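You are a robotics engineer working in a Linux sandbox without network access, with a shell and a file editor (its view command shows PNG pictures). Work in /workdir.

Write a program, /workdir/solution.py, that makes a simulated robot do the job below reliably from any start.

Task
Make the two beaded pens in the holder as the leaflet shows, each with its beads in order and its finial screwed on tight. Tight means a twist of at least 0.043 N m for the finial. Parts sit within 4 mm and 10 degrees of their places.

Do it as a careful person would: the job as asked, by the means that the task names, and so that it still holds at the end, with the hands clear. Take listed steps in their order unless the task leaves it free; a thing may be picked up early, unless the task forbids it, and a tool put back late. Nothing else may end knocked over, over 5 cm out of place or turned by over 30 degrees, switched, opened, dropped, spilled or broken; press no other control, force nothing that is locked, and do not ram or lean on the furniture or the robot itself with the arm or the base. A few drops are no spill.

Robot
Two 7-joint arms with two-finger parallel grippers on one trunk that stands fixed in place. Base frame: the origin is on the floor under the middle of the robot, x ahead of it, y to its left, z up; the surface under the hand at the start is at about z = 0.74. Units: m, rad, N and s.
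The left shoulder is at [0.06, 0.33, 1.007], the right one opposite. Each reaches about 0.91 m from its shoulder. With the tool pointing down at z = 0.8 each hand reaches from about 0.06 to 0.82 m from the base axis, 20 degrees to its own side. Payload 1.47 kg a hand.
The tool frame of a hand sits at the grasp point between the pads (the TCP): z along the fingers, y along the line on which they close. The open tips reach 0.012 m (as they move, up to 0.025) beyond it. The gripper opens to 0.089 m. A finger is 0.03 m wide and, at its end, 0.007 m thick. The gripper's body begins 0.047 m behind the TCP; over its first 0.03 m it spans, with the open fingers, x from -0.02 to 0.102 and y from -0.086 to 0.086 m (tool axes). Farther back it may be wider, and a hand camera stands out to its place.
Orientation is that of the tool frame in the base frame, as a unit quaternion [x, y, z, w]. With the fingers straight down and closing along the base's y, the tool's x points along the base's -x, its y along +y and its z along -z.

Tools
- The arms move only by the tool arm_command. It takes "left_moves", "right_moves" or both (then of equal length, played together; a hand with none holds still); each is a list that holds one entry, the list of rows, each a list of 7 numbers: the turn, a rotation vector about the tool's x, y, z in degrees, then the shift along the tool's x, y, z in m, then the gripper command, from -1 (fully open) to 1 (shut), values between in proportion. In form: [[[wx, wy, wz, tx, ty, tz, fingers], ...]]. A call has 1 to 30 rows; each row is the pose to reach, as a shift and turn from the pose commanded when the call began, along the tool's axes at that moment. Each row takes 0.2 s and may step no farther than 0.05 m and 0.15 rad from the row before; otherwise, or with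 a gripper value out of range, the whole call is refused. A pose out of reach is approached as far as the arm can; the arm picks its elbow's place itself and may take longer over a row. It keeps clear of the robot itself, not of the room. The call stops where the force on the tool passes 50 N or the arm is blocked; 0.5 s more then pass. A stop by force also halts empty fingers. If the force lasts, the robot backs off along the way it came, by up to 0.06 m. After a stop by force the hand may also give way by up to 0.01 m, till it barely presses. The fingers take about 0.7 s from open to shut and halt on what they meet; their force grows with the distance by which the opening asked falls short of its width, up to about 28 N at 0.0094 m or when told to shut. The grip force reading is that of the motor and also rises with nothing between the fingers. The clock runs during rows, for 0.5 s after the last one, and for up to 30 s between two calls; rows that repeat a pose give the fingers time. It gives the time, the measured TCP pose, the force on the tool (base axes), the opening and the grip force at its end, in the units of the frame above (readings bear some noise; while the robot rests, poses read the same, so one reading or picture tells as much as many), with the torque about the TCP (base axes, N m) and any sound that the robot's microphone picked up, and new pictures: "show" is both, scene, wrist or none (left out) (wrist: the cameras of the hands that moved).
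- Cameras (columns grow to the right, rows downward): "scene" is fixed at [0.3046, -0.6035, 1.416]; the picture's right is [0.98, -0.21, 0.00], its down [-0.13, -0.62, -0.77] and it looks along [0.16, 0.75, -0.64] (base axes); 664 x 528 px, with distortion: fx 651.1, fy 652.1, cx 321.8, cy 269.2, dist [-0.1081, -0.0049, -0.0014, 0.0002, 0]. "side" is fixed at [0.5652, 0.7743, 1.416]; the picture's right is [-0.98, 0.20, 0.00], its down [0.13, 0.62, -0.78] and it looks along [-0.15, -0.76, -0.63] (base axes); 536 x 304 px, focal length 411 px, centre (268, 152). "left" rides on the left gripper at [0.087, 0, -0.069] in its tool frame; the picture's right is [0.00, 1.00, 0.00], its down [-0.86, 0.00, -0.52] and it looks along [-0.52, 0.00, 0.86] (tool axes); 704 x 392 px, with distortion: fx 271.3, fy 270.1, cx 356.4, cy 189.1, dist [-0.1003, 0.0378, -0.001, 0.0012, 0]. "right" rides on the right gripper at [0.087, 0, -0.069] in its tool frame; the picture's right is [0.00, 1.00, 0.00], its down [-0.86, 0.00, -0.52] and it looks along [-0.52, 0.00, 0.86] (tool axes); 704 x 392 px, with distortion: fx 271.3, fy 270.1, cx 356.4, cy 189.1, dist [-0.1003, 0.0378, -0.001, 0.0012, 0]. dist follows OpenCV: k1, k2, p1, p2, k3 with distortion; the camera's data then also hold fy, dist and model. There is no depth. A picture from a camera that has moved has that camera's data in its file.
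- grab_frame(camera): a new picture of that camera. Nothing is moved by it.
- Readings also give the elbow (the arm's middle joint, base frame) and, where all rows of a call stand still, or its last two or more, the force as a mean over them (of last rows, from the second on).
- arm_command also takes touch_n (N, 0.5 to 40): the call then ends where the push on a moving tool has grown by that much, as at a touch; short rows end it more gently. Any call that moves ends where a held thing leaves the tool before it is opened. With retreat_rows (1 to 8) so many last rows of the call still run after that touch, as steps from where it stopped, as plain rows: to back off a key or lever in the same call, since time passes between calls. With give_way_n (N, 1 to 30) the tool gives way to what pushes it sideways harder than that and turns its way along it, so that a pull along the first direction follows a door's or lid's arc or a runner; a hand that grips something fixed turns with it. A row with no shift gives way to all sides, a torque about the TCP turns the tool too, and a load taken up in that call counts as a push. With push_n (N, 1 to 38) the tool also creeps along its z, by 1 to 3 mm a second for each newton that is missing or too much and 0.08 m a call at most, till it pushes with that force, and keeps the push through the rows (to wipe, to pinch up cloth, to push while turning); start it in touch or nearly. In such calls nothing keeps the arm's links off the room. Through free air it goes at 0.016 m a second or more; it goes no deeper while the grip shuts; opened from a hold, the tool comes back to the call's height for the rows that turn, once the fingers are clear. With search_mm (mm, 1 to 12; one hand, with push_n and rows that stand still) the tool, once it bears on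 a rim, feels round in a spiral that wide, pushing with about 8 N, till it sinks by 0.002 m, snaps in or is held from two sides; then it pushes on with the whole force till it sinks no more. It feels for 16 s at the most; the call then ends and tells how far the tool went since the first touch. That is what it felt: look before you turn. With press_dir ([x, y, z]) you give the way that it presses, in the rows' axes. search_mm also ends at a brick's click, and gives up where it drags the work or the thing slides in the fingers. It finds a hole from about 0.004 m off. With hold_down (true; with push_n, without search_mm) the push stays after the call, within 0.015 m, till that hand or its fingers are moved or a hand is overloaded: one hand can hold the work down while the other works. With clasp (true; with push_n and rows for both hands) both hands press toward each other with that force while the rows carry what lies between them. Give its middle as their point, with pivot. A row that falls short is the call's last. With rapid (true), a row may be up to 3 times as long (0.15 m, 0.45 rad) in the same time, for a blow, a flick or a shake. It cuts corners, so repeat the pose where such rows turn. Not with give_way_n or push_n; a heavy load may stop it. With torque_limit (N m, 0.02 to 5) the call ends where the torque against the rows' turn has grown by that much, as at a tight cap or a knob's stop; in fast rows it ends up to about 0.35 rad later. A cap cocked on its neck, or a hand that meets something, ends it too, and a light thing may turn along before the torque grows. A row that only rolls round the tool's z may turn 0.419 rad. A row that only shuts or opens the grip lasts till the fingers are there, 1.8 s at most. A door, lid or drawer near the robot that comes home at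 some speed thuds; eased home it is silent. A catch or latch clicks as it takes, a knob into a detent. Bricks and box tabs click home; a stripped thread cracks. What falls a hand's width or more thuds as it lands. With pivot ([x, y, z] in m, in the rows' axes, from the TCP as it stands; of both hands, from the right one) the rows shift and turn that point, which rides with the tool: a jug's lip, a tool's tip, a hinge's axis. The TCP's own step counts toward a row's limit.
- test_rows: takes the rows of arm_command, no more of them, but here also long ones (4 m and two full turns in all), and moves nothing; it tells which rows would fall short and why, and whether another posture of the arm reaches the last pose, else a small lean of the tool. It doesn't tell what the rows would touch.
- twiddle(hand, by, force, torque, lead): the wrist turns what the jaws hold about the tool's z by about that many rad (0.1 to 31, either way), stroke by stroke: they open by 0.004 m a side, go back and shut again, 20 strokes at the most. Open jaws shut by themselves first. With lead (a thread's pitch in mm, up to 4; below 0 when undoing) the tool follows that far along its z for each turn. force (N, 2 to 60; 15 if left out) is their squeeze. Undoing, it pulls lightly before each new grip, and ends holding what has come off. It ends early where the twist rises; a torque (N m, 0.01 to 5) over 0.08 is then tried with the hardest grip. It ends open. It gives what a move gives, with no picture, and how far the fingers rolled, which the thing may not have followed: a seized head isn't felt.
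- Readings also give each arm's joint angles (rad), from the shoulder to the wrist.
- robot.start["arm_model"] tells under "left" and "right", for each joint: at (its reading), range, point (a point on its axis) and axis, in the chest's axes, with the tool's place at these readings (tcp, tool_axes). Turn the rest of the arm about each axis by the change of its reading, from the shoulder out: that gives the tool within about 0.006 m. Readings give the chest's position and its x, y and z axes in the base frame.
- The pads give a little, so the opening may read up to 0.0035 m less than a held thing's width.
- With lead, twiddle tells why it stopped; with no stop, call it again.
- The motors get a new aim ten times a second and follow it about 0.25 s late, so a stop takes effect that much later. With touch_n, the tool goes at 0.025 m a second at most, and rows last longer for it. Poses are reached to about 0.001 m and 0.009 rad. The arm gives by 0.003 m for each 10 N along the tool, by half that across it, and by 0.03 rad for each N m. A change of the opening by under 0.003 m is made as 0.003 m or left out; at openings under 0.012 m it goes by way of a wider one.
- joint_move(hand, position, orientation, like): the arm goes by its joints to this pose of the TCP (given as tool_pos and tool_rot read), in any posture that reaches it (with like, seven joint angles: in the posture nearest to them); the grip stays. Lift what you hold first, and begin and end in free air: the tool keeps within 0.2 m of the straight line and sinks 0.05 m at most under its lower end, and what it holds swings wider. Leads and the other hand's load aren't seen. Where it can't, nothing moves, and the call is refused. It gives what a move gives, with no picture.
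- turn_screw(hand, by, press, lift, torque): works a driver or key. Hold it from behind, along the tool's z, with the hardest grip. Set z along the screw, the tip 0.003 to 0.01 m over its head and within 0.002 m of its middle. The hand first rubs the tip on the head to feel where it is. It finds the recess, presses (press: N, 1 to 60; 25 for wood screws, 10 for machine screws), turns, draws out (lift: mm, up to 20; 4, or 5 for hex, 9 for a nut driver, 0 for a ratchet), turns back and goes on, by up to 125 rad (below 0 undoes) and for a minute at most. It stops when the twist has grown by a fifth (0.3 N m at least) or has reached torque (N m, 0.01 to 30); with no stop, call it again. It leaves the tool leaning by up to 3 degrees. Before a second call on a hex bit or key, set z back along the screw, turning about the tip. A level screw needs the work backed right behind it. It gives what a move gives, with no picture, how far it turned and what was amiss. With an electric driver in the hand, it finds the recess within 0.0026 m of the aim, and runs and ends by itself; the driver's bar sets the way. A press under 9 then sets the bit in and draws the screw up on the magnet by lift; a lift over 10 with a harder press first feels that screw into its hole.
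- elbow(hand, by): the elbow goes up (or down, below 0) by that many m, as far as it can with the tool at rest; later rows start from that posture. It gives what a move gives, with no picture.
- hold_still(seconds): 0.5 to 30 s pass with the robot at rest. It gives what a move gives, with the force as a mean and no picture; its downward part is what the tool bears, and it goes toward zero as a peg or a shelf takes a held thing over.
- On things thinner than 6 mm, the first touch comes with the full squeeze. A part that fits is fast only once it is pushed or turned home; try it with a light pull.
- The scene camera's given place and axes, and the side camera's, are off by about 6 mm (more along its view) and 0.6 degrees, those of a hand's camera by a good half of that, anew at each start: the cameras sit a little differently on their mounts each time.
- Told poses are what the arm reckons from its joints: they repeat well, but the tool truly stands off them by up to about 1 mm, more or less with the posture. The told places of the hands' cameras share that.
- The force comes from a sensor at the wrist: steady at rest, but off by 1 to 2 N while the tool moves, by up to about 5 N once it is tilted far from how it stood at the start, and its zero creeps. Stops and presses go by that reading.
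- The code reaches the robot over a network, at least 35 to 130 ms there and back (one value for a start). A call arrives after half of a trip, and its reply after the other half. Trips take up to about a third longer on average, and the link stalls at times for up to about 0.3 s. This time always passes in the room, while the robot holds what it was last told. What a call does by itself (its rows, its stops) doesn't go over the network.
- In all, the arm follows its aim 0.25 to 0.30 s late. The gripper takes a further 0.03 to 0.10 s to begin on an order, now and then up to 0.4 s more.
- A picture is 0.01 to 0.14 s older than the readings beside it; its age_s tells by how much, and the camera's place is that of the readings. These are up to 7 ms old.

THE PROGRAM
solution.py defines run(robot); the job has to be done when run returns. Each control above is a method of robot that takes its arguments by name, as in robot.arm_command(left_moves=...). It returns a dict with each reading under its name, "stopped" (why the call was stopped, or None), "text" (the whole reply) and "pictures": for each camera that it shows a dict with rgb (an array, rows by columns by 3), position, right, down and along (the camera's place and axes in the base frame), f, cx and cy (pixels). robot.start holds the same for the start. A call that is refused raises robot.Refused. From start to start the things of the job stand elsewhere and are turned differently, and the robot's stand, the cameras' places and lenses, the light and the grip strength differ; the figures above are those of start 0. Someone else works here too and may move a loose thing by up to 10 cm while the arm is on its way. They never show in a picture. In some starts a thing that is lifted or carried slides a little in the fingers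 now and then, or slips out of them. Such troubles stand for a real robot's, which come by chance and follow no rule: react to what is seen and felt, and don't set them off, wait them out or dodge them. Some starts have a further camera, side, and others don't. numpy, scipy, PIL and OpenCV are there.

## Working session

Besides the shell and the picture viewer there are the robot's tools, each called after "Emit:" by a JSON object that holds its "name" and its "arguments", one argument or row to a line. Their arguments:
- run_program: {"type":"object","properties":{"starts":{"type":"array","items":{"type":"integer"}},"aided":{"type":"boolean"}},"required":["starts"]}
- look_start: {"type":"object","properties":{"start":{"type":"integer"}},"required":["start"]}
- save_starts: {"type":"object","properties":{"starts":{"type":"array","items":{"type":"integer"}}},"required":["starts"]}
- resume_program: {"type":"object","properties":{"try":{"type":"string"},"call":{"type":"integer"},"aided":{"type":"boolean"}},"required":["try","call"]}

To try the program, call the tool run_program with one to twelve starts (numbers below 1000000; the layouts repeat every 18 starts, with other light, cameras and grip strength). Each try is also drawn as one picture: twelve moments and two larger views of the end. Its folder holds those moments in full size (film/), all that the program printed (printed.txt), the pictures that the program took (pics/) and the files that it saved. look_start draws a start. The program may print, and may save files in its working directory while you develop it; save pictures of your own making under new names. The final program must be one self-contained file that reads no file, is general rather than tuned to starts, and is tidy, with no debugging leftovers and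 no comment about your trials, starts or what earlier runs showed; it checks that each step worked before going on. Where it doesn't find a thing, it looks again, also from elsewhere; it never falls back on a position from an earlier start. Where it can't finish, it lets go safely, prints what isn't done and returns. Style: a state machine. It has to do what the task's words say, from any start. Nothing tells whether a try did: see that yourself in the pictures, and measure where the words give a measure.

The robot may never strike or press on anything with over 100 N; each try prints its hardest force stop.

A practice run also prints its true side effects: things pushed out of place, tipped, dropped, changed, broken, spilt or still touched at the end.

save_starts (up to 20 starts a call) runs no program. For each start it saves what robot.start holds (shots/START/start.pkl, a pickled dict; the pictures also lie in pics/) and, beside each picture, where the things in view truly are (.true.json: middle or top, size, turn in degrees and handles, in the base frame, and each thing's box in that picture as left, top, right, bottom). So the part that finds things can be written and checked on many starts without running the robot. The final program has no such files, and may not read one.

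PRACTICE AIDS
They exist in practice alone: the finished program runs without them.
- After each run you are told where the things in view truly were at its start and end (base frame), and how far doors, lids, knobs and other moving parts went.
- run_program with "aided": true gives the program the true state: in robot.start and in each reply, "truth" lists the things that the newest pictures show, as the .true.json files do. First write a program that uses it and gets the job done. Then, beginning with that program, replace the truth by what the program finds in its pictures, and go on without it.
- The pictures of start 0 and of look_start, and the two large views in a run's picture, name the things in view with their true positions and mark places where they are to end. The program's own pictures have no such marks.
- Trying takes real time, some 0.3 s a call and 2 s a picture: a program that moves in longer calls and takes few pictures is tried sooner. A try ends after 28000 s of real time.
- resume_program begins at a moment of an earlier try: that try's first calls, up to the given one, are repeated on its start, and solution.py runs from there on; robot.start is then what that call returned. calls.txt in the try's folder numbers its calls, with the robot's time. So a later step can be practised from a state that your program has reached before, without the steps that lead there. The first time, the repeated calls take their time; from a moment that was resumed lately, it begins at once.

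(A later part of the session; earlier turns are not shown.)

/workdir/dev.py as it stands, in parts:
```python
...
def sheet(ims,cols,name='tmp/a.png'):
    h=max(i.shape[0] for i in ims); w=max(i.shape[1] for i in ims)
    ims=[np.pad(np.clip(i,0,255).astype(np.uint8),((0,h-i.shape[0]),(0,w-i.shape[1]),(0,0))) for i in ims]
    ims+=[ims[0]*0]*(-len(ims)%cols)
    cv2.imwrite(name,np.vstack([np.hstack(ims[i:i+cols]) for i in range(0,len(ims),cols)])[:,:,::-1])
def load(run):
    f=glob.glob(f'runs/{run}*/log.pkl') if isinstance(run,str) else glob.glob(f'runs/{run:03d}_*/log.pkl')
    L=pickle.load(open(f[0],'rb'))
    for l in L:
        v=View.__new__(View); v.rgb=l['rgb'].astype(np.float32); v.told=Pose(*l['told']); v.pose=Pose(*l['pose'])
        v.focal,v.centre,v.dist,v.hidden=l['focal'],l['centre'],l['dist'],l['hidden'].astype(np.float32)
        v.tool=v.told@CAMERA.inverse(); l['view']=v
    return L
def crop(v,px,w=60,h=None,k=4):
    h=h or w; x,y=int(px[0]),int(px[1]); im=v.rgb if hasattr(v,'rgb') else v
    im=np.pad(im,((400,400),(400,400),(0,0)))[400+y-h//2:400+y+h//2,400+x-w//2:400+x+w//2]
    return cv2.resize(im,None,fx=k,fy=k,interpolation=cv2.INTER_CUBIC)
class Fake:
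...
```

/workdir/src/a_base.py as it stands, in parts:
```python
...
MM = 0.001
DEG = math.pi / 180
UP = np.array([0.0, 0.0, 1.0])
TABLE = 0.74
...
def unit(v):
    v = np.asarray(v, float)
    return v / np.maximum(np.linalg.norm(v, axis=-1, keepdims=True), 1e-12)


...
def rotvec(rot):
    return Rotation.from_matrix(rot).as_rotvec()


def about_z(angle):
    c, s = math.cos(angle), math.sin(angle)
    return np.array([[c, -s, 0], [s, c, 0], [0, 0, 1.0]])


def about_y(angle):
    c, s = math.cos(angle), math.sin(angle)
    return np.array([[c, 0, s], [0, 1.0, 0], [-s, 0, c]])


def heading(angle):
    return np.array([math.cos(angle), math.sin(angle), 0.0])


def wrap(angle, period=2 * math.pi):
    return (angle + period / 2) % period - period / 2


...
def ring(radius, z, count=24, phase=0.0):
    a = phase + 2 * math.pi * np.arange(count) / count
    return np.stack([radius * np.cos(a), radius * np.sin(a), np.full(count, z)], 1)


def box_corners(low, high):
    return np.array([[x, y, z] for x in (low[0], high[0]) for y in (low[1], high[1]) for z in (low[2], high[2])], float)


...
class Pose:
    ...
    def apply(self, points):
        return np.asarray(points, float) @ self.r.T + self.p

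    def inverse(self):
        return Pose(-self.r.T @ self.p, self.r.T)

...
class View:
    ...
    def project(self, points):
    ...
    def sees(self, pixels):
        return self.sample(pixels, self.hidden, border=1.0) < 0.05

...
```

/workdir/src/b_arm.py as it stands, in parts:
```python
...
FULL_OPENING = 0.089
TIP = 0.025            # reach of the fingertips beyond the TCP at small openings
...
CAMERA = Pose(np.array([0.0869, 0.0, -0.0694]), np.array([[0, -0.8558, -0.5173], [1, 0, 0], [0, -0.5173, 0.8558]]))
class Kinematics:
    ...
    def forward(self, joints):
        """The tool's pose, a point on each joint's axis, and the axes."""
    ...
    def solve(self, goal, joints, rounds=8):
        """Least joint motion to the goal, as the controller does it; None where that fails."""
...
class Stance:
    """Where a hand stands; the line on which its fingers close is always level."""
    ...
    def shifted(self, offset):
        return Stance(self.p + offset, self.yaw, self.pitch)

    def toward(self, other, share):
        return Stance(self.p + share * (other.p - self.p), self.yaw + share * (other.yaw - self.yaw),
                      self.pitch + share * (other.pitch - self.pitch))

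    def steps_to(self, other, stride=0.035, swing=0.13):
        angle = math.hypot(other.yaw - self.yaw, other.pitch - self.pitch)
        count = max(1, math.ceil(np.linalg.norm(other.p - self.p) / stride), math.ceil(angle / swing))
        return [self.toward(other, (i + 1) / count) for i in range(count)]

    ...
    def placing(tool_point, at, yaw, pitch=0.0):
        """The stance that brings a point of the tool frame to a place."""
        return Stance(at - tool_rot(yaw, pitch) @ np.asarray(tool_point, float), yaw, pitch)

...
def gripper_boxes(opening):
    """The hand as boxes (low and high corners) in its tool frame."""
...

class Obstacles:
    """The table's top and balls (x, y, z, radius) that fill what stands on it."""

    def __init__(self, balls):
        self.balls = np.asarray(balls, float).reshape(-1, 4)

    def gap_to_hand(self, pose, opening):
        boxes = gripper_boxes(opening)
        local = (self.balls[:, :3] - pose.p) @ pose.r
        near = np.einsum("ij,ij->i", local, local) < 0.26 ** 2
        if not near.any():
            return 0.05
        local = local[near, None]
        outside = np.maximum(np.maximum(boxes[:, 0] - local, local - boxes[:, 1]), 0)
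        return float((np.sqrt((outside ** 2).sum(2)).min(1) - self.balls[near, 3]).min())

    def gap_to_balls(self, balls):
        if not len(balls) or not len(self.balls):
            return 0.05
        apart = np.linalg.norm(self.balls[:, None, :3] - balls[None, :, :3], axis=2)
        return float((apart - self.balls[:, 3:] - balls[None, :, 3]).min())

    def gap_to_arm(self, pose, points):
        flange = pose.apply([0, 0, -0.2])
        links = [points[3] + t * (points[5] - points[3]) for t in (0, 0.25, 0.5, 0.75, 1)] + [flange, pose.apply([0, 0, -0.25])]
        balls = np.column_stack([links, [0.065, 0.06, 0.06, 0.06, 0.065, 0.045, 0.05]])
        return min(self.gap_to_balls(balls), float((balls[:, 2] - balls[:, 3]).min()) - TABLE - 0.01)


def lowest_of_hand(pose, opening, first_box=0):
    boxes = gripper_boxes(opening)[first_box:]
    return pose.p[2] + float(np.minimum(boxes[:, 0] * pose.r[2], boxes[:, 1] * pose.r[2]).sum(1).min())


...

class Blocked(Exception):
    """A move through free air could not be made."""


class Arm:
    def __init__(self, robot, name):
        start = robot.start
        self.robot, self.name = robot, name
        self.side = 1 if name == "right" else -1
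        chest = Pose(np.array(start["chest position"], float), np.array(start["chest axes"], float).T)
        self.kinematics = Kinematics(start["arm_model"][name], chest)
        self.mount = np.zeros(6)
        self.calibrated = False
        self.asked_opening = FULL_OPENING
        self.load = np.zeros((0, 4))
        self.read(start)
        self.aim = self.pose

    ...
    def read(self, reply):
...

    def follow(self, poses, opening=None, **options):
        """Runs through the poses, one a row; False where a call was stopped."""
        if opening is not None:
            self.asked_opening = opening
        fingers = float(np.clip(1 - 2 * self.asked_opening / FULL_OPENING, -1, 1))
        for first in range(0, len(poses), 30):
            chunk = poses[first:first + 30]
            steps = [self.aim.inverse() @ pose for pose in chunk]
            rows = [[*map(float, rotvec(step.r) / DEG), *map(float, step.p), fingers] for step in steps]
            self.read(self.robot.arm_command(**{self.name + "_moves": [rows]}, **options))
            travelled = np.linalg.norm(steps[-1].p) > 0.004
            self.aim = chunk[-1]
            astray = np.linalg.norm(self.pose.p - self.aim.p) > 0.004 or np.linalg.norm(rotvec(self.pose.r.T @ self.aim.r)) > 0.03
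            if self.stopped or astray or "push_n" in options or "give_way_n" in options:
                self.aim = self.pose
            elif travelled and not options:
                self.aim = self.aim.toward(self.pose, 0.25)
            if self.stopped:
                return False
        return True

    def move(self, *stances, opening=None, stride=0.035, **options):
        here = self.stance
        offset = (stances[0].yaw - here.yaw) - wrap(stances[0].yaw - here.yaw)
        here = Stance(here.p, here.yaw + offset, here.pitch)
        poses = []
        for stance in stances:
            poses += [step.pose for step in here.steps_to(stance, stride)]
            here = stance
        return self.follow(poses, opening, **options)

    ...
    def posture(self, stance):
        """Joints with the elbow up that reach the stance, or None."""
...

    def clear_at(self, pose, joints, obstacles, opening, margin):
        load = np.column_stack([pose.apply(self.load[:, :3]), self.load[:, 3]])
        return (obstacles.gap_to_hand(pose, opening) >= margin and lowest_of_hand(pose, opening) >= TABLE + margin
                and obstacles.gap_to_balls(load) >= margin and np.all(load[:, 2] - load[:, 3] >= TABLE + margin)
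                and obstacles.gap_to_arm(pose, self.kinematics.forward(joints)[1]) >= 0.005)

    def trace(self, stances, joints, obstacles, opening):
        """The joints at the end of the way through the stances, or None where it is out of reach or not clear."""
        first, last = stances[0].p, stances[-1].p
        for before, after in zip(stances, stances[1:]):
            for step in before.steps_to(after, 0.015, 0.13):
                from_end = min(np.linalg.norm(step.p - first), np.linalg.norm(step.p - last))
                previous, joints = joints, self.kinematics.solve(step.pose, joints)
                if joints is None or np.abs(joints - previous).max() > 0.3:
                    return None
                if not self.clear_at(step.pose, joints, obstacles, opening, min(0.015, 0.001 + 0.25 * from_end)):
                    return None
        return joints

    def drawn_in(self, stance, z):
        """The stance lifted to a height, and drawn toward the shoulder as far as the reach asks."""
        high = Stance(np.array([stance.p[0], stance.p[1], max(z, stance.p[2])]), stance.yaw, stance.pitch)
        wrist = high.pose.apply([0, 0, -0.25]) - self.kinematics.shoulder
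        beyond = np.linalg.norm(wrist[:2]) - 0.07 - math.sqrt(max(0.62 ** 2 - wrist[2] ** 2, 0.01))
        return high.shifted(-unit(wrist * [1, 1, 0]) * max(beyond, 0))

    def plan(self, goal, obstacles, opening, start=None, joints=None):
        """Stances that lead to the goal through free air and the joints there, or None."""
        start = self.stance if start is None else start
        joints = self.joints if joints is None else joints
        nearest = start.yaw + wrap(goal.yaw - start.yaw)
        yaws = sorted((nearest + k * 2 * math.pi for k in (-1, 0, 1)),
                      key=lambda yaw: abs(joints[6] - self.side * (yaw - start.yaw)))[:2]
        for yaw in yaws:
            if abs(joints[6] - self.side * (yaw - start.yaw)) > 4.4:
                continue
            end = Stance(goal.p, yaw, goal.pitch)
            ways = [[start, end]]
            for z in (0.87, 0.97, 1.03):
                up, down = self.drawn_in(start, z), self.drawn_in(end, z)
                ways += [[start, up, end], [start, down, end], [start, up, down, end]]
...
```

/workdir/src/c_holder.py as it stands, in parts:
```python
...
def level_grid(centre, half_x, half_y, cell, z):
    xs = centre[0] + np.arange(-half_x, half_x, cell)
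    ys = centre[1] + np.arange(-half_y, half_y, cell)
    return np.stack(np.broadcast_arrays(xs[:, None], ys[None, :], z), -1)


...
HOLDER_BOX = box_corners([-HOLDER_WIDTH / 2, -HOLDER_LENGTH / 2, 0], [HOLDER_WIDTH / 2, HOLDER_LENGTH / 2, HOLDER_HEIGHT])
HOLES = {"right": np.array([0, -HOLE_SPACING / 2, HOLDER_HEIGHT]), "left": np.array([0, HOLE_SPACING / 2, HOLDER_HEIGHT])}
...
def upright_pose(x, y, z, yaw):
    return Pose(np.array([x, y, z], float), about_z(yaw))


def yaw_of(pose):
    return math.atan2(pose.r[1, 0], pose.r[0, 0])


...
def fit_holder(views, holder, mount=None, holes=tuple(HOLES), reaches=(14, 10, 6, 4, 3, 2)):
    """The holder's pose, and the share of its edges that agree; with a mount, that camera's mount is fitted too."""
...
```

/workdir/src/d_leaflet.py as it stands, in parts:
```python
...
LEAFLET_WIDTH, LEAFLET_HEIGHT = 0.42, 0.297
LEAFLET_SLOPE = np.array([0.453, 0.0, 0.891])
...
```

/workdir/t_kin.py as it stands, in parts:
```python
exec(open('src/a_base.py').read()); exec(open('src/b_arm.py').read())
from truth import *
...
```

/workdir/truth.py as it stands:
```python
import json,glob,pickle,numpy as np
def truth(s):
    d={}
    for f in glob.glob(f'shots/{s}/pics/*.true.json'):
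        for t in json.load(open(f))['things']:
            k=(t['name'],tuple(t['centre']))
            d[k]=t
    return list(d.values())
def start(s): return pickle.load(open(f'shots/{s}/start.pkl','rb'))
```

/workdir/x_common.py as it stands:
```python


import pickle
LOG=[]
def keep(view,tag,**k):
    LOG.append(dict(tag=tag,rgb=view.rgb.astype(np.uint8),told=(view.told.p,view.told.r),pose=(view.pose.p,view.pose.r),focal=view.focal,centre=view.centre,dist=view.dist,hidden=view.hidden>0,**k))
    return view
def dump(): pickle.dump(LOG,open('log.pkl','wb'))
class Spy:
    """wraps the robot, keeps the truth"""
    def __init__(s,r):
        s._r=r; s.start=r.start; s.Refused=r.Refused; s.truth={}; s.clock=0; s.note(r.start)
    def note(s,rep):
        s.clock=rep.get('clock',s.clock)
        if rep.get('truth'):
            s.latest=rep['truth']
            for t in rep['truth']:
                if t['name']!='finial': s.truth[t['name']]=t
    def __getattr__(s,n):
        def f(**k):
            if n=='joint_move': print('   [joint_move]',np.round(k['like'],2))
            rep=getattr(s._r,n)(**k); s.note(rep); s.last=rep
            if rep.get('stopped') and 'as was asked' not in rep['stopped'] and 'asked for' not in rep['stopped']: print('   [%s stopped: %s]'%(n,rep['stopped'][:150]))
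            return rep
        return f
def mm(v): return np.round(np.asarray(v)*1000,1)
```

Emit:
{"name": "resume_program", "arguments": {
  "try": "runs/010_start0",
  "call": 282,
  "aided": true
}}

```text
start 0: the program ran to its end; ended at 524 s after 40 calls; force stops 0; side effects: pen finial is still touched; picture: runs/015_start0/film.png
truly, at the start (base frame, m): pink pen barrel middle [0.42, 0.194, 0.745], turned -129.0 degrees; red round bead middle [0.463, 0.089, 0.747], turned 17.0 degrees; white disc bead middle [0.617, -0.054, 0.744], turned 9.0 degrees; orange hexagon bead middle [0.476, 0.327, 0.747], turned -93.0 degrees; pink disc bead middle [0.424, -0.124, 0.744], turned 143.0 degrees; yellow cube bead middle [0.696, -0.148, 0.747], turned 20.0 degrees; teal pen barrel middle [0.533, -0.096, 0.745], turned 65.0 degrees; green cube bead middle [0.427, 0.01, 0.747], turned 23.0 degrees; black disc bead middle [0.62, -0.012, 0.744], turned 34.0 degrees; blue round bead middle [0.546, 0.196, 0.747], turned 90.0 degrees; teal disc bead middle [0.361, 0.082, 0.744], turned -134.0 degrees; purple hexagon bead middle [0.377, 0.036, 0.747], turned -165.0 degrees; finial middle [0.5, 0.188, 0.748], turned 13.0 degrees; finial middle [0.658, -0.033, 0.748], turned -125.0 degrees; leaflet middle [0.802, 0.167, 0.873], turned -85.0 degrees
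truly, at the end (base frame, m): pink pen barrel middle [0.525, 0.09, 0.82], turned -1.0 degrees; red round bead middle [0.463, 0.089, 0.747], turned 17.0 degrees; white disc bead middle [0.524, 0.089, 0.832], turned -17.0 degrees; orange hexagon bead middle [0.524, 0.089, 0.843], turned -93.0 degrees; pink disc bead middle [0.524, 0.089, 0.855], turned -164.0 degrees; yellow cube bead middle [0.524, 0.089, 0.866], turned 42.0 degrees; teal pen barrel middle [0.524, 0.01, 0.82], turned 0.0 degrees; green cube bead middle [0.524, 0.009, 0.835], turned -136.0 degrees; black disc bead middle [0.524, 0.009, 0.846], turned -49.0 degrees; blue round bead middle [0.523, 0.009, 0.857], turned 53.0 degrees; teal disc bead middle [0.523, 0.01, 0.868], turned -91.0 degrees; purple hexagon bead middle [0.523, 0.009, 0.879], turned -150.0 degrees; finial middle [0.524, 0.089, 0.896], turned -58.0 degrees; finial middle [0.526, 0.01, 0.904], turned 96.0 degrees; leaflet middle [0.802, 0.167, 0.873], turned -85.0 degrees
> 6 True [ 5.6 -0.3 -4.3] [-0.1 -0.4  0.1] [([0.523, 0.01, 0.879], 1), ([0.531, 0.009, 0.897], 0)] ([0.523, 0.01, 0.879], 1)
> 5 False [ 5.2  0.  -0.6] [ 0.  -0.5  0. ] [([0.522, 0.01, 0.879], 1), ([0.53, 0.01, 0.901], 0)] ([0.522, 0.01, 0.879], 1)
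> 4 False [ 3.8  0.2 -0.3] [ 0.1 -0.4  1. ] [([0.523, 0.01, 0.879], 1), ([0.529, 0.01, 0.901], 0)] ([0.523, 0.01, 0.879], 1)
> 3.3 False [ 3.2 -0.1 -0.4] [-0.2 -0.3  0.8] [([0.523, 0.011, 0.879], 1), ([0.528, 0.009, 0.901], 0)] ([0.523, 0.01, 0.879], 1)
> 2.6 False [ 3.   0.  -0.3] [-0.2 -0.5  0.6] [([0.523, 0.01, 0.879], 1), ([0.528, 0.01, 0.901], 0)] ([0.523, 0.009, 0.879], 1)
> 2 False [ 2.2  0.4 -0.3] [ 0.1 -0.5  0.7] [([0.523, 0.009, 0.879], 1), ([0.527, 0.01, 0.901], 0)] ([0.523, 0.009, 0.879], 1)
> 1.4 False [ 1.1 -0.5 -0.4] [ 0.  -0.4  1.1] [([0.523, 0.009, 0.879], 1), ([0.526, 0.009, 0.901], 0)] ([0.523, 0.009, 0.879], 1)
> 0.8 False [ 0.9  0.4 -0.3] [ 0.2 -0.2  0.8] [([0.523, 0.009, 0.879], 1), ([0.526, 0.01, 0.901], 0)] ([0.523, 0.009, 0.879], 1)
```

```bash
cd /workdir && cat > t4.py <<'E'
from dev import *
L=load(10)
ims=[]
for l in L:
    if l['tag']=='over':
        v=l['view']; ims.append(crop(v,v.project(l['tip']),80,130,3))
sheet(ims,6)
E
python t4.py
```

```text
(no output)
```

View /workdir/tmp/a.png

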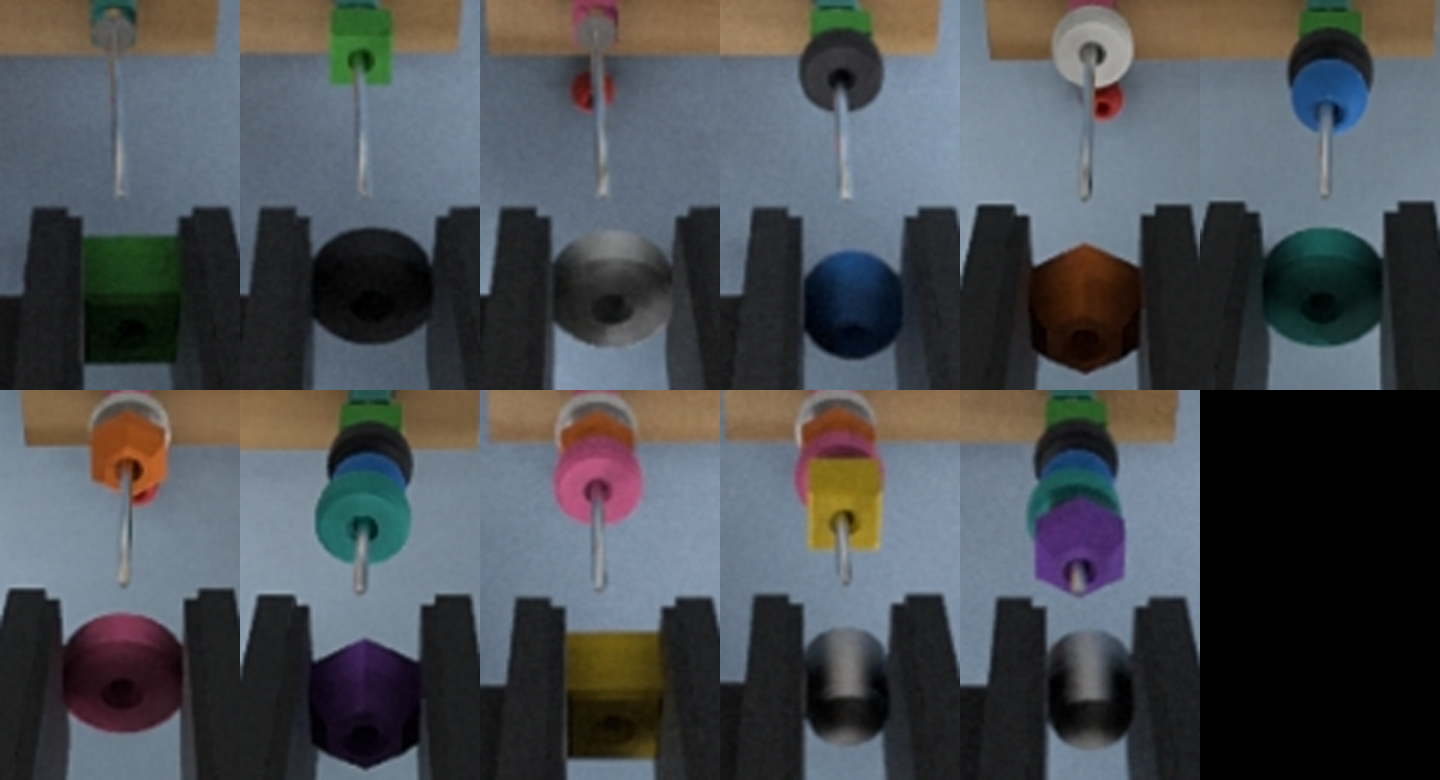

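```bash
cd /workdir && python - <<'E'
s=open('src/b_arm.py').read()
old=s[s.index("class Obstacles:"):s.index("def lowest_of_hand")]
new='''def outside_by(points, low, high):
    return np.sqrt((np.maximum(np.maximum(low - points, points - high), 0) ** 2).sum(-1))


def balls_at(points, radius):
    points = np.asarray(points, float).reshape(-1, 3)
    return np.column_stack([points, np.broadcast_to(radius, len(points))])


class Block:
    """A box in its own frame, with small balls along its edges."""

    def __init__(self, pose, low, high, spacing):
        self.pose, self.low, self.high = pose, np.array(low, float), np.array(high, float)
        self.corners = pose.apply(box_corners(low, high))
        edges = [(self.corners[i], self.corners[i | bit]) for i in range(8) for bit in (1, 2, 4) if not i & bit]
        points = [np.linspace(a, b, 2 + int(np.linalg.norm(b - a) / spacing)) for a, b in edges]
        self.edges = balls_at(np.vstack(points), spacing / 8)

    def gap_to(self, balls):
        return float((outside_by((balls[:, :3] - self.pose.p) @ self.pose.r, self.low, self.high) - balls[:, 3]).min())


class Obstacles:
    """What stands on the table, as blocks and balls (x, y, z, radius)."""

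    def __init__(self, blocks=(), balls=()):
        self.blocks = list(blocks)
        self.balls = np.vstack([np.zeros((0, 4)), *balls])
        self.with_edges = np.vstack([self.balls] + [block.edges for block in self.blocks])

    def gap_to_hand(self, pose, opening):
        boxes = gripper_boxes(opening)
        corners = balls_at(pose.apply(np.where(box_corners([0] * 3, [1] * 3), boxes[:, None, 1], boxes[:, None, 0])), -1e-4)
        gaps = [0.05] + [block.gap_to(corners) - 2e-4 for block in self.blocks]
        local = (self.with_edges[:, :3] - pose.p) @ pose.r
        near = outside_by(local, boxes[:, 0].min(0), boxes[:, 1].max(0)) < 0.04
        if near.any():
            gaps.append((outside_by(local[near, None], boxes[:, 0], boxes[:, 1]).min(1) - self.with_edges[near, 3]).min())
        return float(min(gaps))

    def gap_to_balls(self, balls):
        if not len(balls):
            return 0.05
        apart = np.linalg.norm(self.balls[:, None, :3] - balls[None, :, :3], axis=2) - self.balls[:, 3:] - balls[None, :, 3]
        return min([float(apart.min(initial=0.05))] + [block.gap_to(balls) for block in self.blocks])

    def gap_to_arm(self, pose, points):
        flange = pose.apply([0, 0, -0.2])
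        links = [points[3] + t * (points[5] - points[3]) for t in (0, 0.25, 0.5, 0.75, 1)] + [flange, pose.apply([0, 0, -0.25])]
        balls = balls_at(links, [0.065, 0.06, 0.06, 0.06, 0.065, 0.045, 0.05])
        return min(self.gap_to_balls(balls), float((balls[:, 2] - balls[:, 3]).min()) - TABLE - 0.01)

    def hide_from(self, eye, target, radius):
        """Whether something stands in the line of sight."""
        shares = np.linspace(0.02 / np.linalg.norm(eye - target), 1, 40)[:, None]
        return self.gap_to_balls(balls_at(target + shares * (eye - target), radius * (1 - shares[:, 0]))) <= 0


'''
s=s.replace(old,new)
s=s.replace('''def lowest_of_hand(pose, opening, first_box=0):
    boxes = gripper_boxes(opening)[first_box:]''','''def lowest_of_hand(pose, opening):
    boxes = gripper_boxes(opening)''')
s=s.replace('''class Blocked(Exception):
    """A move through free air could not be made."""
''','''class Trouble(Exception):
    """A step did not go as planned."""
''')
s=s.replace("        self.calibrated = False\n","        self.holder = None\n")
old=s[s.index("    def follow(self"):s.index("    def move(self")]
new='''    def follow(self, poses, opening=None, **options):
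        """Runs through the poses, one a row; False where a touch that was asked for ended it."""
        if opening is not None:
            self.asked_opening = opening
        fingers = float(np.clip(1 - 2 * self.asked_opening / FULL_OPENING, -1, 1))
        for first in range(0, len(poses), 30):
            chunk = poses[first:first + 30]
            steps = [self.aim.inverse() @ pose for pose in chunk]
            rows = [[*map(float, rotvec(step.r) / DEG), *map(float, step.p), fingers] for step in steps]
            self.read(self.robot.arm_command(**{self.name + "_moves": [rows]}, **options))
            if not self.arrived(chunk[-1], np.linalg.norm(steps[-1].p) > 0.004 and not options):
                if self.stopped and "touch_n" in options and not self.lost_load:
                    return False
                raise Trouble(f"the {self.name} hand did not arrive ({self.stopped or 'it fell short'})")
        return True

    def arrived(self, goal, unloaded):
        """Keeps track of the commanded pose, which the readings follow only in small steps."""
        astray = np.linalg.norm(self.pose.p - goal.p) > 0.005 or np.linalg.norm(rotvec(self.pose.r.T @ goal.r)) > 0.04
        if self.stopped or astray:
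            self.aim = self.pose
            return False
        self.aim = goal.toward(self.pose, 0.25) if unloaded else goal
        return True

    @property
    def lost_load(self):
        return self.asked_opening == 0 and self.opening < 0.006

'''
s=s.replace(old,new)
old=s[s.index("    def clear_at(self"):]
new='''    def clear_at(self, pose, joints, obstacles, opening, margin):
        load = balls_at(pose.apply(self.load[:, :3]), self.load[:, 3])
        return (lowest_of_hand(pose, opening) >= TABLE + margin and np.all(load[:, 2] - load[:, 3] >= TABLE + margin)
                and obstacles.gap_to_hand(pose, opening) >= margin and obstacles.gap_to_balls(load) >= margin
                and obstacles.gap_to_arm(pose, self.kinematics.forward(joints)[1]) >= 0.005)

    def trace(self, stances, joints, obstacles, opening):
        """The joints at the end of the way through the stances, or None where it is out of reach or not clear."""
        first, last = stances[0].p, stances[-1].p
        for before, after in zip(stances, stances[1:]):
            for step in before.steps_to(after, 0.015, 0.13):
                from_end = min(np.linalg.norm(step.p - first), np.linalg.norm(step.p - last))
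                previous, joints = joints, self.kinematics.solve(step.pose, joints)
                if joints is None or np.abs(joints - previous).max() > 0.3:
                    return None
                if not self.clear_at(step.pose, joints, obstacles, opening, min(0.015, 0.0005 + 0.15 * from_end)):
                    return None
        return joints

    def drawn_in(self, stance, z):
        """The stance lifted to a height, and drawn toward the shoulder as far as the reach asks."""
        high = Stance(np.array([stance.p[0], stance.p[1], max(z, stance.p[2])]), stance.yaw, stance.pitch)
        wrist = high.pose.apply([0, 0, -0.25]) - self.kinematics.shoulder
        beyond = np.linalg.norm(wrist[:2]) - 0.07 - math.sqrt(max(0.62 ** 2 - wrist[2] ** 2, 0.01))
        return high.shifted(-unit(wrist * [1, 1, 0]) * max(beyond, 0))

    def ways(self, start, end):
        """Ways from one stance to another, the plainest first."""
        yield [start, end]
        for z in (0.87, 0.96, 1.03):
            up, down = self.drawn_in(start, z), self.drawn_in(end, z)
            yield from ([start, up, end], [start, down, end], [start, up, down, end])
        for z in (0.96, 1.03):
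            for pitches in ((start.pitch, end.pitch), (0.0, 0.0)):
                out, back = (stance.shifted(-0.06 * stance.pose.r[:, 2]) for stance in (start, end))
                up, down = (self.drawn_in(Stance(stance.p, stance.yaw, pitch), z) for stance, pitch in zip((out, back), pitches))
                yield [start, out, self.drawn_in(out, z), up, down, self.drawn_in(back, z), back, end]

    def plan(self, goal, obstacles, opening, start=None, joints=None):
        """Stances that lead to the goal through free air and the joints there, or None."""
        start = self.stance if start is None else start
        joints = self.joints if joints is None else joints
        yaw = start.yaw + wrap(self.roll(goal) - self.roll(start) - (goal.yaw - start.yaw)) * 0
        nearest = start.yaw + wrap(goal.yaw - start.yaw)
        yaws = sorted((nearest + k * 2 * math.pi for k in (-1, 0, 1)),
                      key=lambda yaw: abs(joints[6] - self.side * (yaw - start.yaw)))[:2]
        for yaw in yaws:
            if abs(joints[6] - self.side * (yaw - start.yaw)) > 4.4:
                continue
            for way in self.ways(start, Stance(goal.p, yaw, goal.pitch)):
                arrival = self.trace(way, joints, obstacles, opening)
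                if arrival is not None:
                    return way, arrival
        return None

    def way_down(self, goal, obstacles, opening):
        """A stance high over the goal from which it can be reached, with its joints; None where there is none."""
        joints = self.posture(goal)
        if joints is None or not self.clear_at(goal.pose, joints, obstacles, opening, 0.001):
            return None
        for high in (self.drawn_in(goal, self.cruising_height), self.drawn_in(Stance(goal.p, goal.yaw), self.cruising_height)):
            joints = self.posture(high)
            if joints is not None and self.plan(goal, obstacles, opening, high, joints) is not None:
                return high, joints
        return None

    @property
    def cruising_height(self):
        return 1.06 if len(self.load) > 3 else 1.0

    def travel(self, goal, obstacles, opening=None):
        """Goes to the goal through free air."""
        wider = self.opening if opening is None else max(opening, self.opening)
        plan = self.plan(goal, obstacles, wider)
        wanted = self.posture(goal)
        if plan is None or (wanted is not None and np.abs(plan[1] - wanted).max() > 1.0):
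            self.change_posture(goal, obstacles, wider)
            plan = self.plan(goal, obstacles, wider)
        if plan is None:
            raise Trouble(f"there is no clear way for the {self.name} hand")
        self.move(*plan[0], opening=opening)

    def change_posture(self, goal, obstacles, opening):
        """Rises, then swings by the joints to stand high over the goal with the elbow up."""
        high, wanted = self.way_down(goal, obstacles, opening) or (None, None)
        here = self.stance
        for above in (here, Stance(here.p, here.yaw)) if high else ():
            rise = self.plan(self.drawn_in(above, self.cruising_height), obstacles, opening)
            if rise is None or not all(self.clear_at(self.kinematics.forward(joints)[0], joints, obstacles, opening, 0.025)
                                       for joints in np.linspace(rise[1], wanted, 30)):
                continue
            self.move(*rise[0])
            try:
                self.read(self.robot.joint_move(hand=self.name, position=high.p.tolist(), like=wanted.tolist(),
                                                orientation=Rotation.from_matrix(high.pose.r).as_quat().tolist()))
            except self.robot.Refused:
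                continue
            if not self.arrived(high.pose, True) and self.stopped:
                raise Trouble(f"the {self.name} hand did not arrive ({self.stopped})")
            return
'''
new=new.replace("        yaw = start.yaw + wrap(self.roll(goal) - self.roll(start) - (goal.yaw - start.yaw)) * 0\n","")
s=s.replace(old,new)
open('src/b_arm.py','w').write(s)
E
cat > src/e_parts.py <<'E'


# ---------------------------------------------------------------- the parts

SHOULDER_SEATED = 0.028    # a seated barrel's top, over the holder's top
BARREL_LENGTH, PEN_POINT, COLLAR_TOP, ROD_TOP = 0.062, 0.078, 0.004, 0.069
ROD_RADIUS = 0.00125
PEN_PLAY = 0.003           # how far a seated pen's tip can lean


@dataclass
class Shape:
    """A convex body round its hole's axis (z); fingers close along its y, which repeats every period."""
    name: str
    points: np.ndarray
    width: float
    period: float

    @property
    def height(self):
        return float(np.ptp(self.points[:, 2]))

    @property
    def radius(self):
        return float(np.linalg.norm(self.points[:, :2], axis=1).max())


def turned(profile, count=24, phase=0.0):
    """A body from (radius, height) pairs in millimetres."""
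    return MM * np.vstack([ring(radius, z, count, phase) for radius, z in profile])


def mirrored(profile):
    return profile + [(radius, -z) for radius, z in profile]


ROUND = Shape("round", turned(mirrored([(7.8, 0.8), (7.3, 2.8), (6.3, 4.7), (4.9, 6.1), (3.5, 7.0)])), 0.0153, 0.0)
DISC = Shape("disc", turned(mirrored([(9.3, 2.8), (8.1, 4.0)])), 0.0185, 0.0)
HEXAGON = Shape("hexagon", turned(mirrored([(9.4, 2.5), (4.8, 7.5)]), 6), 0.0164, 60 * DEG)
CUBE = Shape("cube", turned(mirrored([(9.9, 7.0)]), 4, 45 * DEG), 0.014, 90 * DEG)
FINIAL = Shape("finial", turned([(6.6, -7.5), (6.6, 2.5), (5.8, 5.0), (4.0, 6.7), (1.5, 7.5)]), 0.0133, 0.0)
BARREL = Shape("barrel", turned([(7.8, 0.0), (7.8, -62.0), (3.9, -70.0)], 4, 45 * DEG), 0.011, 90 * DEG)


@dataclass(eq=False)
class Part:
    """A bead's or finial's frame lies in its middle, a pen's where the rod leaves the barrel."""
    colour: str
    shape: Shape
    side: str
    pose: Pose = None
    mounted: bool = False
    tries: int = 0

    def __str__(self):
        return f"{self.colour} {self.shape.name} ({self.side} pen)"

    def balls(self, pose):
        if self.shape is not BARREL:
            return balls_at(pose.p, self.shape.radius + 0.0005)
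        along = np.arange(-PEN_POINT + 0.003, ROD_TOP, 0.005)
        return balls_at(pose.apply(along[:, None] * UP), np.where(along < COLLAR_TOP, 0.0065, 0.003))


def leaflet_steps():
    """The parts in the order of the leaflet's steps 2 to 8."""
    return [Part("pink", BARREL, "left"), Part("teal", BARREL, "right"),
            Part("green", CUBE, "right"), Part("red", ROUND, "left"),
            Part("black", DISC, "right"), Part("white", DISC, "left"),
            Part("blue", ROUND, "right"), Part("orange", HEXAGON, "left"),
            Part("teal", DISC, "right"), Part("pink", DISC, "left"),
            Part("purple", HEXAGON, "right"), Part("yellow", CUBE, "left"),
            Part("chrome", FINIAL, "right"), Part("chrome", FINIAL, "left")]


def lying_pose(x, y, z, direction):
    """On its side, with the hole's axis toward the direction."""
    return Pose(np.array([x, y, z], float), about_z(direction) @ about_y(math.pi / 2))


class Bench:
    """What is known of the things on the table."""

    def __init__(self):
        self.parts = leaflet_steps()
        self.holder = None
        self.fixtures = []

    def set_fixtures(self, holder, leaflet):
        self.holder, self.leaflet = holder, leaflet
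        board = leaflet @ Pose(np.zeros(3), about_y(math.asin(LEAFLET_SLOPE[0])))
        half = LEAFLET_WIDTH / 2 + 0.015
        self.fixtures = [Block(holder, HOLDER_BOX[0], HOLDER_BOX[-1], 0.004),
                         Block(holder, [-0.009, -0.09, 0], [0.009, 0.09, 0.004], 0.006),
                         Block(board, [-0.01, -half, 0], [0.1, half, LEAFLET_HEIGHT + 0.015], 0.02)]

    def pen(self, side):
        return [part for part in self.parts if part.side == side]

    def rise_of(self, part):
        """The height of a mounted part's frame over its hole."""
        pen = self.pen(part.side)
        if part.shape is BARREL:
            return SHOULDER_SEATED
        below = sum(bead.shape.height for bead in pen[1:pen.index(part)])
        return SHOULDER_SEATED + COLLAR_TOP + below + part.shape.height / 2 + 0.001 * (part.shape is FINIAL)

    def seat(self, part, holder=None):
        return (holder or self.holder) @ Pose(HOLES[part.side] + self.rise_of(part) * UP)

    def loose(self):
        return [part for part in self.parts if not part.mounted]

    def obstacles(self, without=(), finished=False):
        """With finished, as it will be with both pens standing."""
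        balls = [part.balls(part.pose) for part in self.loose() if part.pose is not None and part not in without
                 and not (finished and part.shape is BARREL)]
        balls += [part.balls(self.seat(part)) + [0, 0, 0, PEN_PLAY] for part in self.parts
                  if (part.mounted or finished) and part not in without]
        return Obstacles(self.fixtures, balls)
E
cat > src/g_grasps.py <<'E'


# ---------------------------------------------------------------- choosing grasps, places and viewpoints

HALF_FINGER = 0.015
APPROACH = 0.045           # a part is approached, and left, along the fingers over this length
HOVER = 0.018              # a held part stops this far over the rod or the hole, to be looked at
PEN_ENTRY = 0.040          # a pen is let go with its point this deep in the hole


@dataclass
class Grasp:
    arm: Arm
    stance: Stance
    opening: float
    cost: float = 0.0

    @property
    def above(self):
        return self.stance.shifted(-APPROACH * self.stance.pose.r[:, 2])

    def gap(self, obstacles):
        return min(obstacles.gap_to_hand(self.stance.toward(self.above, share).pose, self.opening) for share in (0, 0.5, 1))


def stands_upright(pose):
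    return abs(pose.r[2, 2]) > 0.7


def pinch(point, yaw, pitch, inset, height):
    """The stance with the fingertips' lower corner at a height over the table, and the point inset from that corner."""
    sign = 1 if pitch <= 0 else -1
    corner = np.array([point[0], point[1], TABLE + height]) - sign * inset * heading(yaw)
    return Stance.placing([sign * HALF_FINGER, 0, TIP], corner, yaw, pitch)


def pinches(part, pose, to_mount):
    """(stance, cost) for the ways to take a part; to be mounted it is held so that the hand can bring it there."""
    shape = part.shape
    if shape is BARREL:
        away = math.atan2(-pose.r[1, 2], -pose.r[0, 2])
        if to_mount:
            return [(pinch(pose.apply([0, 0, -0.007]), away, pitch * DEG, 0, 0.0015), abs(pitch + 30) / 10) for pitch in (-30, -40, -22)]
        return [(pinch(pose.apply([0, 0, z]), away + flip, pitch * DEG, 0.006 if pitch else HALF_FINGER, 0.0015), abs(pitch) / 15)
                for z in (-0.015, -0.03, -0.045) for flip in (0, math.pi) for pitch in (0, 25, -25)]
    height = 0.004 if shape is FINIAL and to_mount else 0.0015
    yaws = yaw_of(pose) + np.arange(0, 2 * math.pi - 0.01, shape.period or 15 * DEG)
    if to_mount:
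        return [(pinch(pose.p, yaw, 0, HALF_FINGER, height), 0) for yaw in yaws]
    cover = 0.0025 if shape is DISC else 0.0035
    choices = [(0, HALF_FINGER + shift, abs(shift) * 100) for shift in (0, 0.005, -0.005, 0.009, -0.009)]
    choices += [(pitch * DEG, cover / math.tan(abs(pitch) * DEG), abs(pitch) / 12) for pitch in (15, -15, 28, -28, 42, -42)]
    return [(pinch(pose.p, yaw, pitch, inset, height), cost) for yaw in yaws for pitch, inset, cost in choices]


def upright_pitch(held):
    """The hand's pitch that sets a held part's axis upright."""
    return math.atan2(held.r[0, 2], -held.r[2, 2])


def entering_end(part):
    return np.array([0, 0, -PEN_POINT if part.shape is BARREL else -part.shape.height / 2])


class Planner:
    def __init__(self, bench, arms):
        self.bench, self.arms = bench, arms

    def mouth(self, part, arm):
        """Where a part first meets what takes it: the hole's rim or the rod's top."""
        rise = 0 if part.shape is BARREL else SHOULDER_SEATED + ROD_TOP
        return arm.holder.apply(HOLES[part.side] + rise * UP)

    def depth(self, part):
        """How far beyond its mouth a part is carried."""
        if part.shape is BARREL:
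            return PEN_ENTRY
        return SHOULDER_SEATED + ROD_TOP - self.bench.rise_of(part) + part.shape.height / 2 - 0.0015

    def delivery(self, part, arm, held):
        """The stance from which the arm can mount a part that it holds this way, or None."""
        around = self.bench.obstacles(without=self.bench.pen(part.side))
        pitch, square = upright_pitch(held), yaw_of(arm.holder)
        over = self.mouth(part, arm) + HOVER * UP
        stances = [Stance.placing(held.apply(entering_end(part)), over, square + yaw, pitch)
                   for yaw in np.arange(0, 2 * math.pi - 0.01, part.shape.period or 30 * DEG)]
        for stance in sorted(stances, key=lambda stance: abs(arm.roll(stance)) + 1.5 * abs(math.sin(stance.yaw - square))):
            end = stance.shifted(-(HOVER + self.depth(part)) * UP)
            joints = arm.posture(stance)
            if joints is None or around.gap_to_hand(end.pose, part.shape.width + 0.014) < 0.002:
                continue
            if arm.trace([stance, end], joints, around, part.shape.width) is not None:
                if arm.way_down(stance, self.bench.obstacles(without=[part]), part.shape.width):
                    return stance
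        return None

    def grasps(self, part, pose, obstacles, to_mount, favoured=None):
        """The grasps that can be made, the best first."""
        found = []
        for stance, cost in pinches(part, pose, to_mount):
            for slack in (0.014, 0.008):
                opening = part.shape.width + slack
                gap = Grasp(None, stance, opening).gap(obstacles)
                if gap >= 0.004:
                    break
            if gap < (0.003 if to_mount else 0.0012):
                continue
            cost += 300 * max(0.012 - gap, 0) + 200 * (0.014 - slack)
            for arm in self.arms:
                stretch = np.linalg.norm(stance.pose.apply([0, 0, -0.25]) - arm.kinematics.shoulder)
                strain = 0.4 * abs(arm.roll(stance)) + 15 * max(stretch - 0.6, 0) + 0.8 * (arm is not favoured)
                found.append(Grasp(arm, stance, opening, cost + strain))
        deliverable = {}
        for grasp in sorted(found, key=lambda grasp: grasp.cost):
            arm = grasp.arm
            if deliverable.get((arm, grasp.stance.pitch)) is False:
                continue
            joints = arm.posture(grasp.above)
            if joints is None or arm.posture(grasp.stance) is None:
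                continue
            if arm.trace([grasp.above, grasp.stance], joints, Obstacles(), grasp.opening) is None:
                continue
            if to_mount:
                held = grasp.stance.pose.inverse() @ pose
                if not deliverable.setdefault((arm, grasp.stance.pitch), self.delivery(part, arm, held) is not None):
                    continue
            if arm.way_down(grasp.above, obstacles, grasp.opening):
                yield grasp

    def can_mount(self, part, pose):
        """Whether a part at this pose can be taken and mounted when its turn comes."""
        obstacles = self.bench.obstacles(without=[part], finished=part.shape is not BARREL)
        return next(self.grasps(part, pose, obstacles, True), None) is not None

    def place_aside(self, part, grasp):
        """The stance at which to put a part down where it can then be taken to be mounted, or None."""
        held = grasp.stance.pose.inverse() @ part.pose
        now, later = self.bench.obstacles(without=[part]), self.bench.obstacles(without=[part], finished=True)
        spots = level_grid([0.5, -0.03], 0.16, 0.33, 0.03, part.pose.p[2]).reshape(-1, 3)
        room = 0.022 if part.shape is BARREL else 0.035
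        for spot in sorted(spots, key=lambda spot: np.linalg.norm(spot - part.pose.p)):
            if np.linalg.norm((spot - self.bench.holder.p) * [1, 0.75, 0]) < 0.11:
                continue
            offset = spot - grasp.arm.kinematics.shoulder
            relaxed = math.atan2(offset[1], offset[0]) + math.pi
            for yaw in (grasp.stance.yaw, relaxed, relaxed + 1, relaxed - 1, relaxed + 2, relaxed - 2):
                there = Grasp(grasp.arm, Stance.placing(held.p, spot, yaw, grasp.stance.pitch), grasp.opening)
                pose = there.stance.pose @ held
                if min(now.gap_to_balls(part.balls(pose)), later.gap_to_balls(part.balls(pose))) < room or there.gap(now) < 0.01:
                    continue
                if grasp.arm.posture(there.stance) is None or not grasp.arm.way_down(there.above, now, grasp.opening):
                    continue
                if self.can_mount(part, pose):
                    return there
                if part.shape is not BARREL:
                    break
        return None

    def viewpoints(self, target, distance, favoured, pitches=(31, 15, 45), turned_by=0.0):
        """(arm, stance) from which a hand's camera sees the target, the handiest first."""
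        obstacles = self.bench.obstacles()
        choices = []
        for arm in self.arms:
            offset = target - arm.kinematics.shoulder
            for roll in np.arange(-120, 121, 30) * DEG:
                for rank, pitch in enumerate(pitches):
                    for farther in (0, 0.05, 0.11):
                        stance = viewing(target, math.atan2(offset[1], offset[0]) + math.pi + roll, pitch * DEG, distance + farther)
                        cost = (0.5 * abs(roll - turned_by) + 0.7 * rank + 15 * farther + 1.0 * (arm is not favoured)
                                + 12 * max(np.linalg.norm(offset[:2]) - 0.62, 0))
                        choices.append((cost, arm, stance))
        for _, arm, stance in sorted(choices, key=lambda choice: choice[0]):
            if obstacles.gap_to_hand(stance.pose, LOOKING_OPENING) < 0.015:
                continue
            if not obstacles.hide_from((stance.pose @ CAMERA).p, target, 0.006) and arm.way_down(stance, obstacles, LOOKING_OPENING):
                yield arm, stance


LOOKING_OPENING = 0.032


def viewing(target, yaw, pitch, distance, aside=(0, -0.12)):
    """The stance that has the target at this distance from the hand's camera, aside from its axis by these slopes."""
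    return Stance.placing(CAMERA.apply(distance * unit([*aside, 1])), target, yaw, pitch)
E
cat > t5.py <<'E'
from dev import *
import pickle
H=pickle.load(open('tmp/holders.pkl','rb')); LF=pickle.load(open('tmp/leaflets.pkl','rb'))
print(type(H),H[0] if not isinstance(H,dict) else list(H.items())[0]); print(LF[0])
E
python t5.py
```

```text
<class 'dict'> (0, (np.float64(0.5216172846847654), np.float64(0.05536448623139962), 0.004649111054983815))
(np.float64(0.7110012688462081), np.float64(0.15682239150811322), 0.06981317007977318)
```

```bash
cd /workdir && cat >> x_common.py <<'E'
def true_pose(t):
    c=np.array(t['centre'],float); n=t['name']
    if 'pen' in n:
        if t['tilt']<20: return Pose(c+UP*0.0045,about_z(t['yaw']*DEG))
        d=(t['yaw']+180)*DEG; p=c+heading(d)*0.0045
        return lying_pose(p[0],p[1],c[2]+0.0005,d)
    yaw=t['yaw']+(45 if 'cube' in n else 90 if 'hexagon' in n else 0)
    H={'cube':14,'round':14,'disc':8,'hexagon':15}.get(n.split()[1] if ' ' in n else '',15)*MM
    if abs(c[2]-TABLE-H/2)<0.001: c[2]=TABLE+H/2
    return Pose(c,about_z(yaw*DEG))
def true_name(p):
    return 'finial' if p.shape is FINIAL else f'{p.colour} pen barrel' if p.shape is BARREL else f'{p.colour} {p.shape.name} bead'
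def set_truth(bench,T):
    fins=sorted([t for t in T if t['name']=='finial'],key=lambda t:t['centre'][1])
    for p in bench.parts:
        p.pose=true_pose(fins.pop(0) if p.shape is FINIAL else [t for t in T if t['name']==true_name(p)][0])
E
cat >> dev.py <<'E'
exec(open('/workdir/x_common.py').read())
def true_bench(n):
    H=pickle.load(open('tmp/holders.pkl','rb'))[n]; LF=pickle.load(open('tmp/leaflets.pkl','rb'))[n]
    b=Bench(); b.set_fixtures(upright_pose(round(H[0]/0.025)*0.025,round(H[1]/0.05)*0.05,TABLE,0),upright_pose(LF[0],LF[1],TABLE,LF[2]))
    set_truth(b,truth(n)); return b
E
cat > t5.py <<'E'
from dev import *
for n in map(int,sys.argv[1:]):
    try: b=true_bench(n)
    except Exception as e: print(n,'no truth',e); continue
    arms=[Arm(Fake(n),k) for k in ('left','right')]
    for a in arms: a.holder=b.holder
    P=Planner(b,arms); t0=time.time(); out=[]
    for p in b.parts:
        if P.can_mount(p,p.pose): continue
        s=f'{true_name(p)} {mm(p.pose.p-b.holder.p)[:2]}'
        for k,g in enumerate(P.grasps(p,p.pose,b.obstacles(without=[p]),False)):
            th=P.place_aside(p,g)
            if th or k>3: break
        else: g=th=None
        s+=' NO GRASP' if g is None else f' {g.arm.name} pitch {g.stance.pitch/DEG:.0f} open {g.opening-p.shape.width:.3f} cost {g.cost:.1f}'+(' NO PLACE' if th is None else f' moved {np.linalg.norm(th.stance.p-g.stance.p):.2f}')
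        if th: p.pose=th.stance.pose@g.stance.pose.inverse()@p.pose
        out.append(s)
    print(n,mm(b.holder.p)[:2],f'{time.time()-t0:.0f}s',*out,sep='\n   ' if out else ' ')
E
python t5.py 0 1 2 3 4 5 6 7 8 > tmp/o1 2>&1 & python t5.py 9 10 11 12 13 14 15 16 17 > tmp/o2 2>&1; wait; cat tmp/o1 tmp/o2
```

```text
0
   [525.  50.]
   1s
   red round bead [-62.  39.] left pitch 0 open 0.014 cost 0.9 moved 0.15
1
   [525. -50.]
   1s
   yellow cube bead [-49. -97.] right pitch 0 open 0.014 cost 3.6 moved 0.05
   finial [ 60. -24.] right pitch 0 open 0.014 cost 0.9 moved 0.07
2
   [ 525. -100.]
   1s
   finial [-57.  79.] left pitch 0 open 0.014 cost 0.8 moved 0.08
3
   [525. -50.]
   1s
   pink disc bead [ 46. -65.] right pitch 0 open 0.014 cost 1.8 moved 0.05
   finial [40. 97.] right pitch 0 open 0.014 cost 1.3 moved 0.09
4
   [575. -50.]
   1s
   pink disc bead [ 209. -271.] right pitch 15 open 0.014 cost 3.0 moved 0.15
   finial [ 73. -46.] right pitch 0 open 0.014 cost 1.5 moved 0.15
5
   [525.  50.]
   1s
   white disc bead [33. 33.] NO GRASP
6
   [ 525. -150.]
   1s
   red round bead [-41. 107.] left pitch 0 open 0.014 cost 0.8 moved 0.06
   finial [62.  2.] right pitch 0 open 0.014 cost 2.3 moved 0.05
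   finial [193. 167.] left pitch 15 open 0.014 cost 3.2 moved 0.11
7
   [525.   0.]
   1s
   finial [-59. -17.] left pitch 0 open 0.014 cost 1.0 moved 0.07
8
   [575.   0.]
   1s
   black disc bead [ 33. -30.] NO GRASP
   white disc bead [150.   6.] left pitch 15 open 0.014 cost 3.2 moved 0.19
   orange hexagon bead [-52.  87.] left pitch 0 open 0.014 cost 0.9 moved 0.06
9
   [575.   0.]
   1s
   white disc bead [43. 92.] left pitch 0 open 0.014 cost 1.3 moved 0.11
   finial [162. -26.] right pitch 15 open 0.014 cost 3.5 moved 0.13
10
   [ 625. -100.]
   1s
   teal disc bead [-22. -80.] NO GRASP
   purple hexagon bead [-41. 104.] left pitch 0 open 0.014 cost 1.2 moved 0.06
11
   [ 625. -150.]
   2s
   green cube bead [ 90. 198.] left pitch 0 open 0.014 cost 2.7 moved 0.09
   black disc bead [-65. -16.] right pitch 0 open 0.014 cost 0.9 moved 0.10
   orange hexagon bead [-21. 357.] left pitch 0 open 0.014 cost 0.9 moved 0.06
   teal disc bead [ 157. -192.] right pitch 42 open 0.014 cost 5.8 moved 0.20
   finial [-54.  38.] right pitch 0 open 0.014 cost 1.0 moved 0.08
12
   [525.   0.]
   1s
   green cube bead [ 64. -14.] left pitch -42 open 0.014 cost 6.6 moved 0.16
   pink disc bead [ 61. -53.] right pitch 0 open 0.014 cost 1.0 moved 0.11
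13
   [ 575. -150.]
   1s
   green cube bead [107. 340.] left pitch 0 open 0.014 cost 2.0 moved 0.13
   blue round bead [ 44. 302.] left pitch 0 open 0.014 cost 0.8 moved 0.03
   pink disc bead [ 208. -201.] right pitch 15 open 0.014 cost 2.9 moved 0.16
   finial [51. 74.] right pitch 0 open 0.014 cost 1.2 moved 0.05
14
   [525.  50.]
   1s
   white disc bead [-72.  49.] left pitch 0 open 0.014 cost 0.8 moved 0.05
   orange hexagon bead [ 60. -78.] right pitch 0 open 0.014 cost 1.2 moved 0.06
   finial [57.  2.] left pitch 0 open 0.014 cost 1.0 moved 0.07
15
   [525.   0.]
   1s
   teal disc bead [ 66. -21.] right pitch 0 open 0.014 cost 1.2 moved 0.05
   finial [ 44. 104.] left pitch 0 open 0.014 cost 1.1 moved 0.05
16
   [ 525. -150.]
   1s
   green cube bead [68. 75.] right pitch 0 open 0.014 cost 1.0 moved 0.05
   black disc bead [-66. -38.] right pitch 0 open 0.014 cost 0.8 moved 0.11
   purple hexagon bead [160. 336.] left pitch 0 open 0.014 cost 1.8 moved 0.10
17
   [625.   0.]
   1s
   black disc bead [-63.  60.] left pitch 0 open 0.014 cost 0.8 moved 0.04
   purple hexagon bead [126. -54.] right pitch 15 open 0.014 cost 3.5 moved 0.27
   finial [126.  96.] left pitch 15 open 0.014 cost 3.0 moved 0.21
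```

```bash
cd /workdir && cat > t4.py <<'E'
from dev import *
L=load(10)
ims=[]
h=upright_pose(0.525,0.05,TABLE,0)
cal=[l['view'] for l in L if l['tag']=='calleft']
h,m,q=fit_holder(cal,h,np.zeros(6))
for v in cal:
  for sg in (-1,1):
    c=h.apply([0,sg*0.08,0]); px=v.project(c)
    if not v.sees(px[None])[0]: continue
    if (v.pose.p-c)@h.r[:,1]*sg<-0.02: continue
    im=crop(v,px,70,70,6).copy()
    for P in box_corners([-0.008,sg*0.07,0],[0.008,sg*0.088,0.002]):
        q=(v.project(h.apply(P))-np.floor(px)+35+0.5)*6
        cv2.circle(im,tuple(int(a) for a in q),2,(255,0,0),-1)
    ims.append(im)
sheet(ims,3)
E
python t4.py
```

```text
(no output)
```

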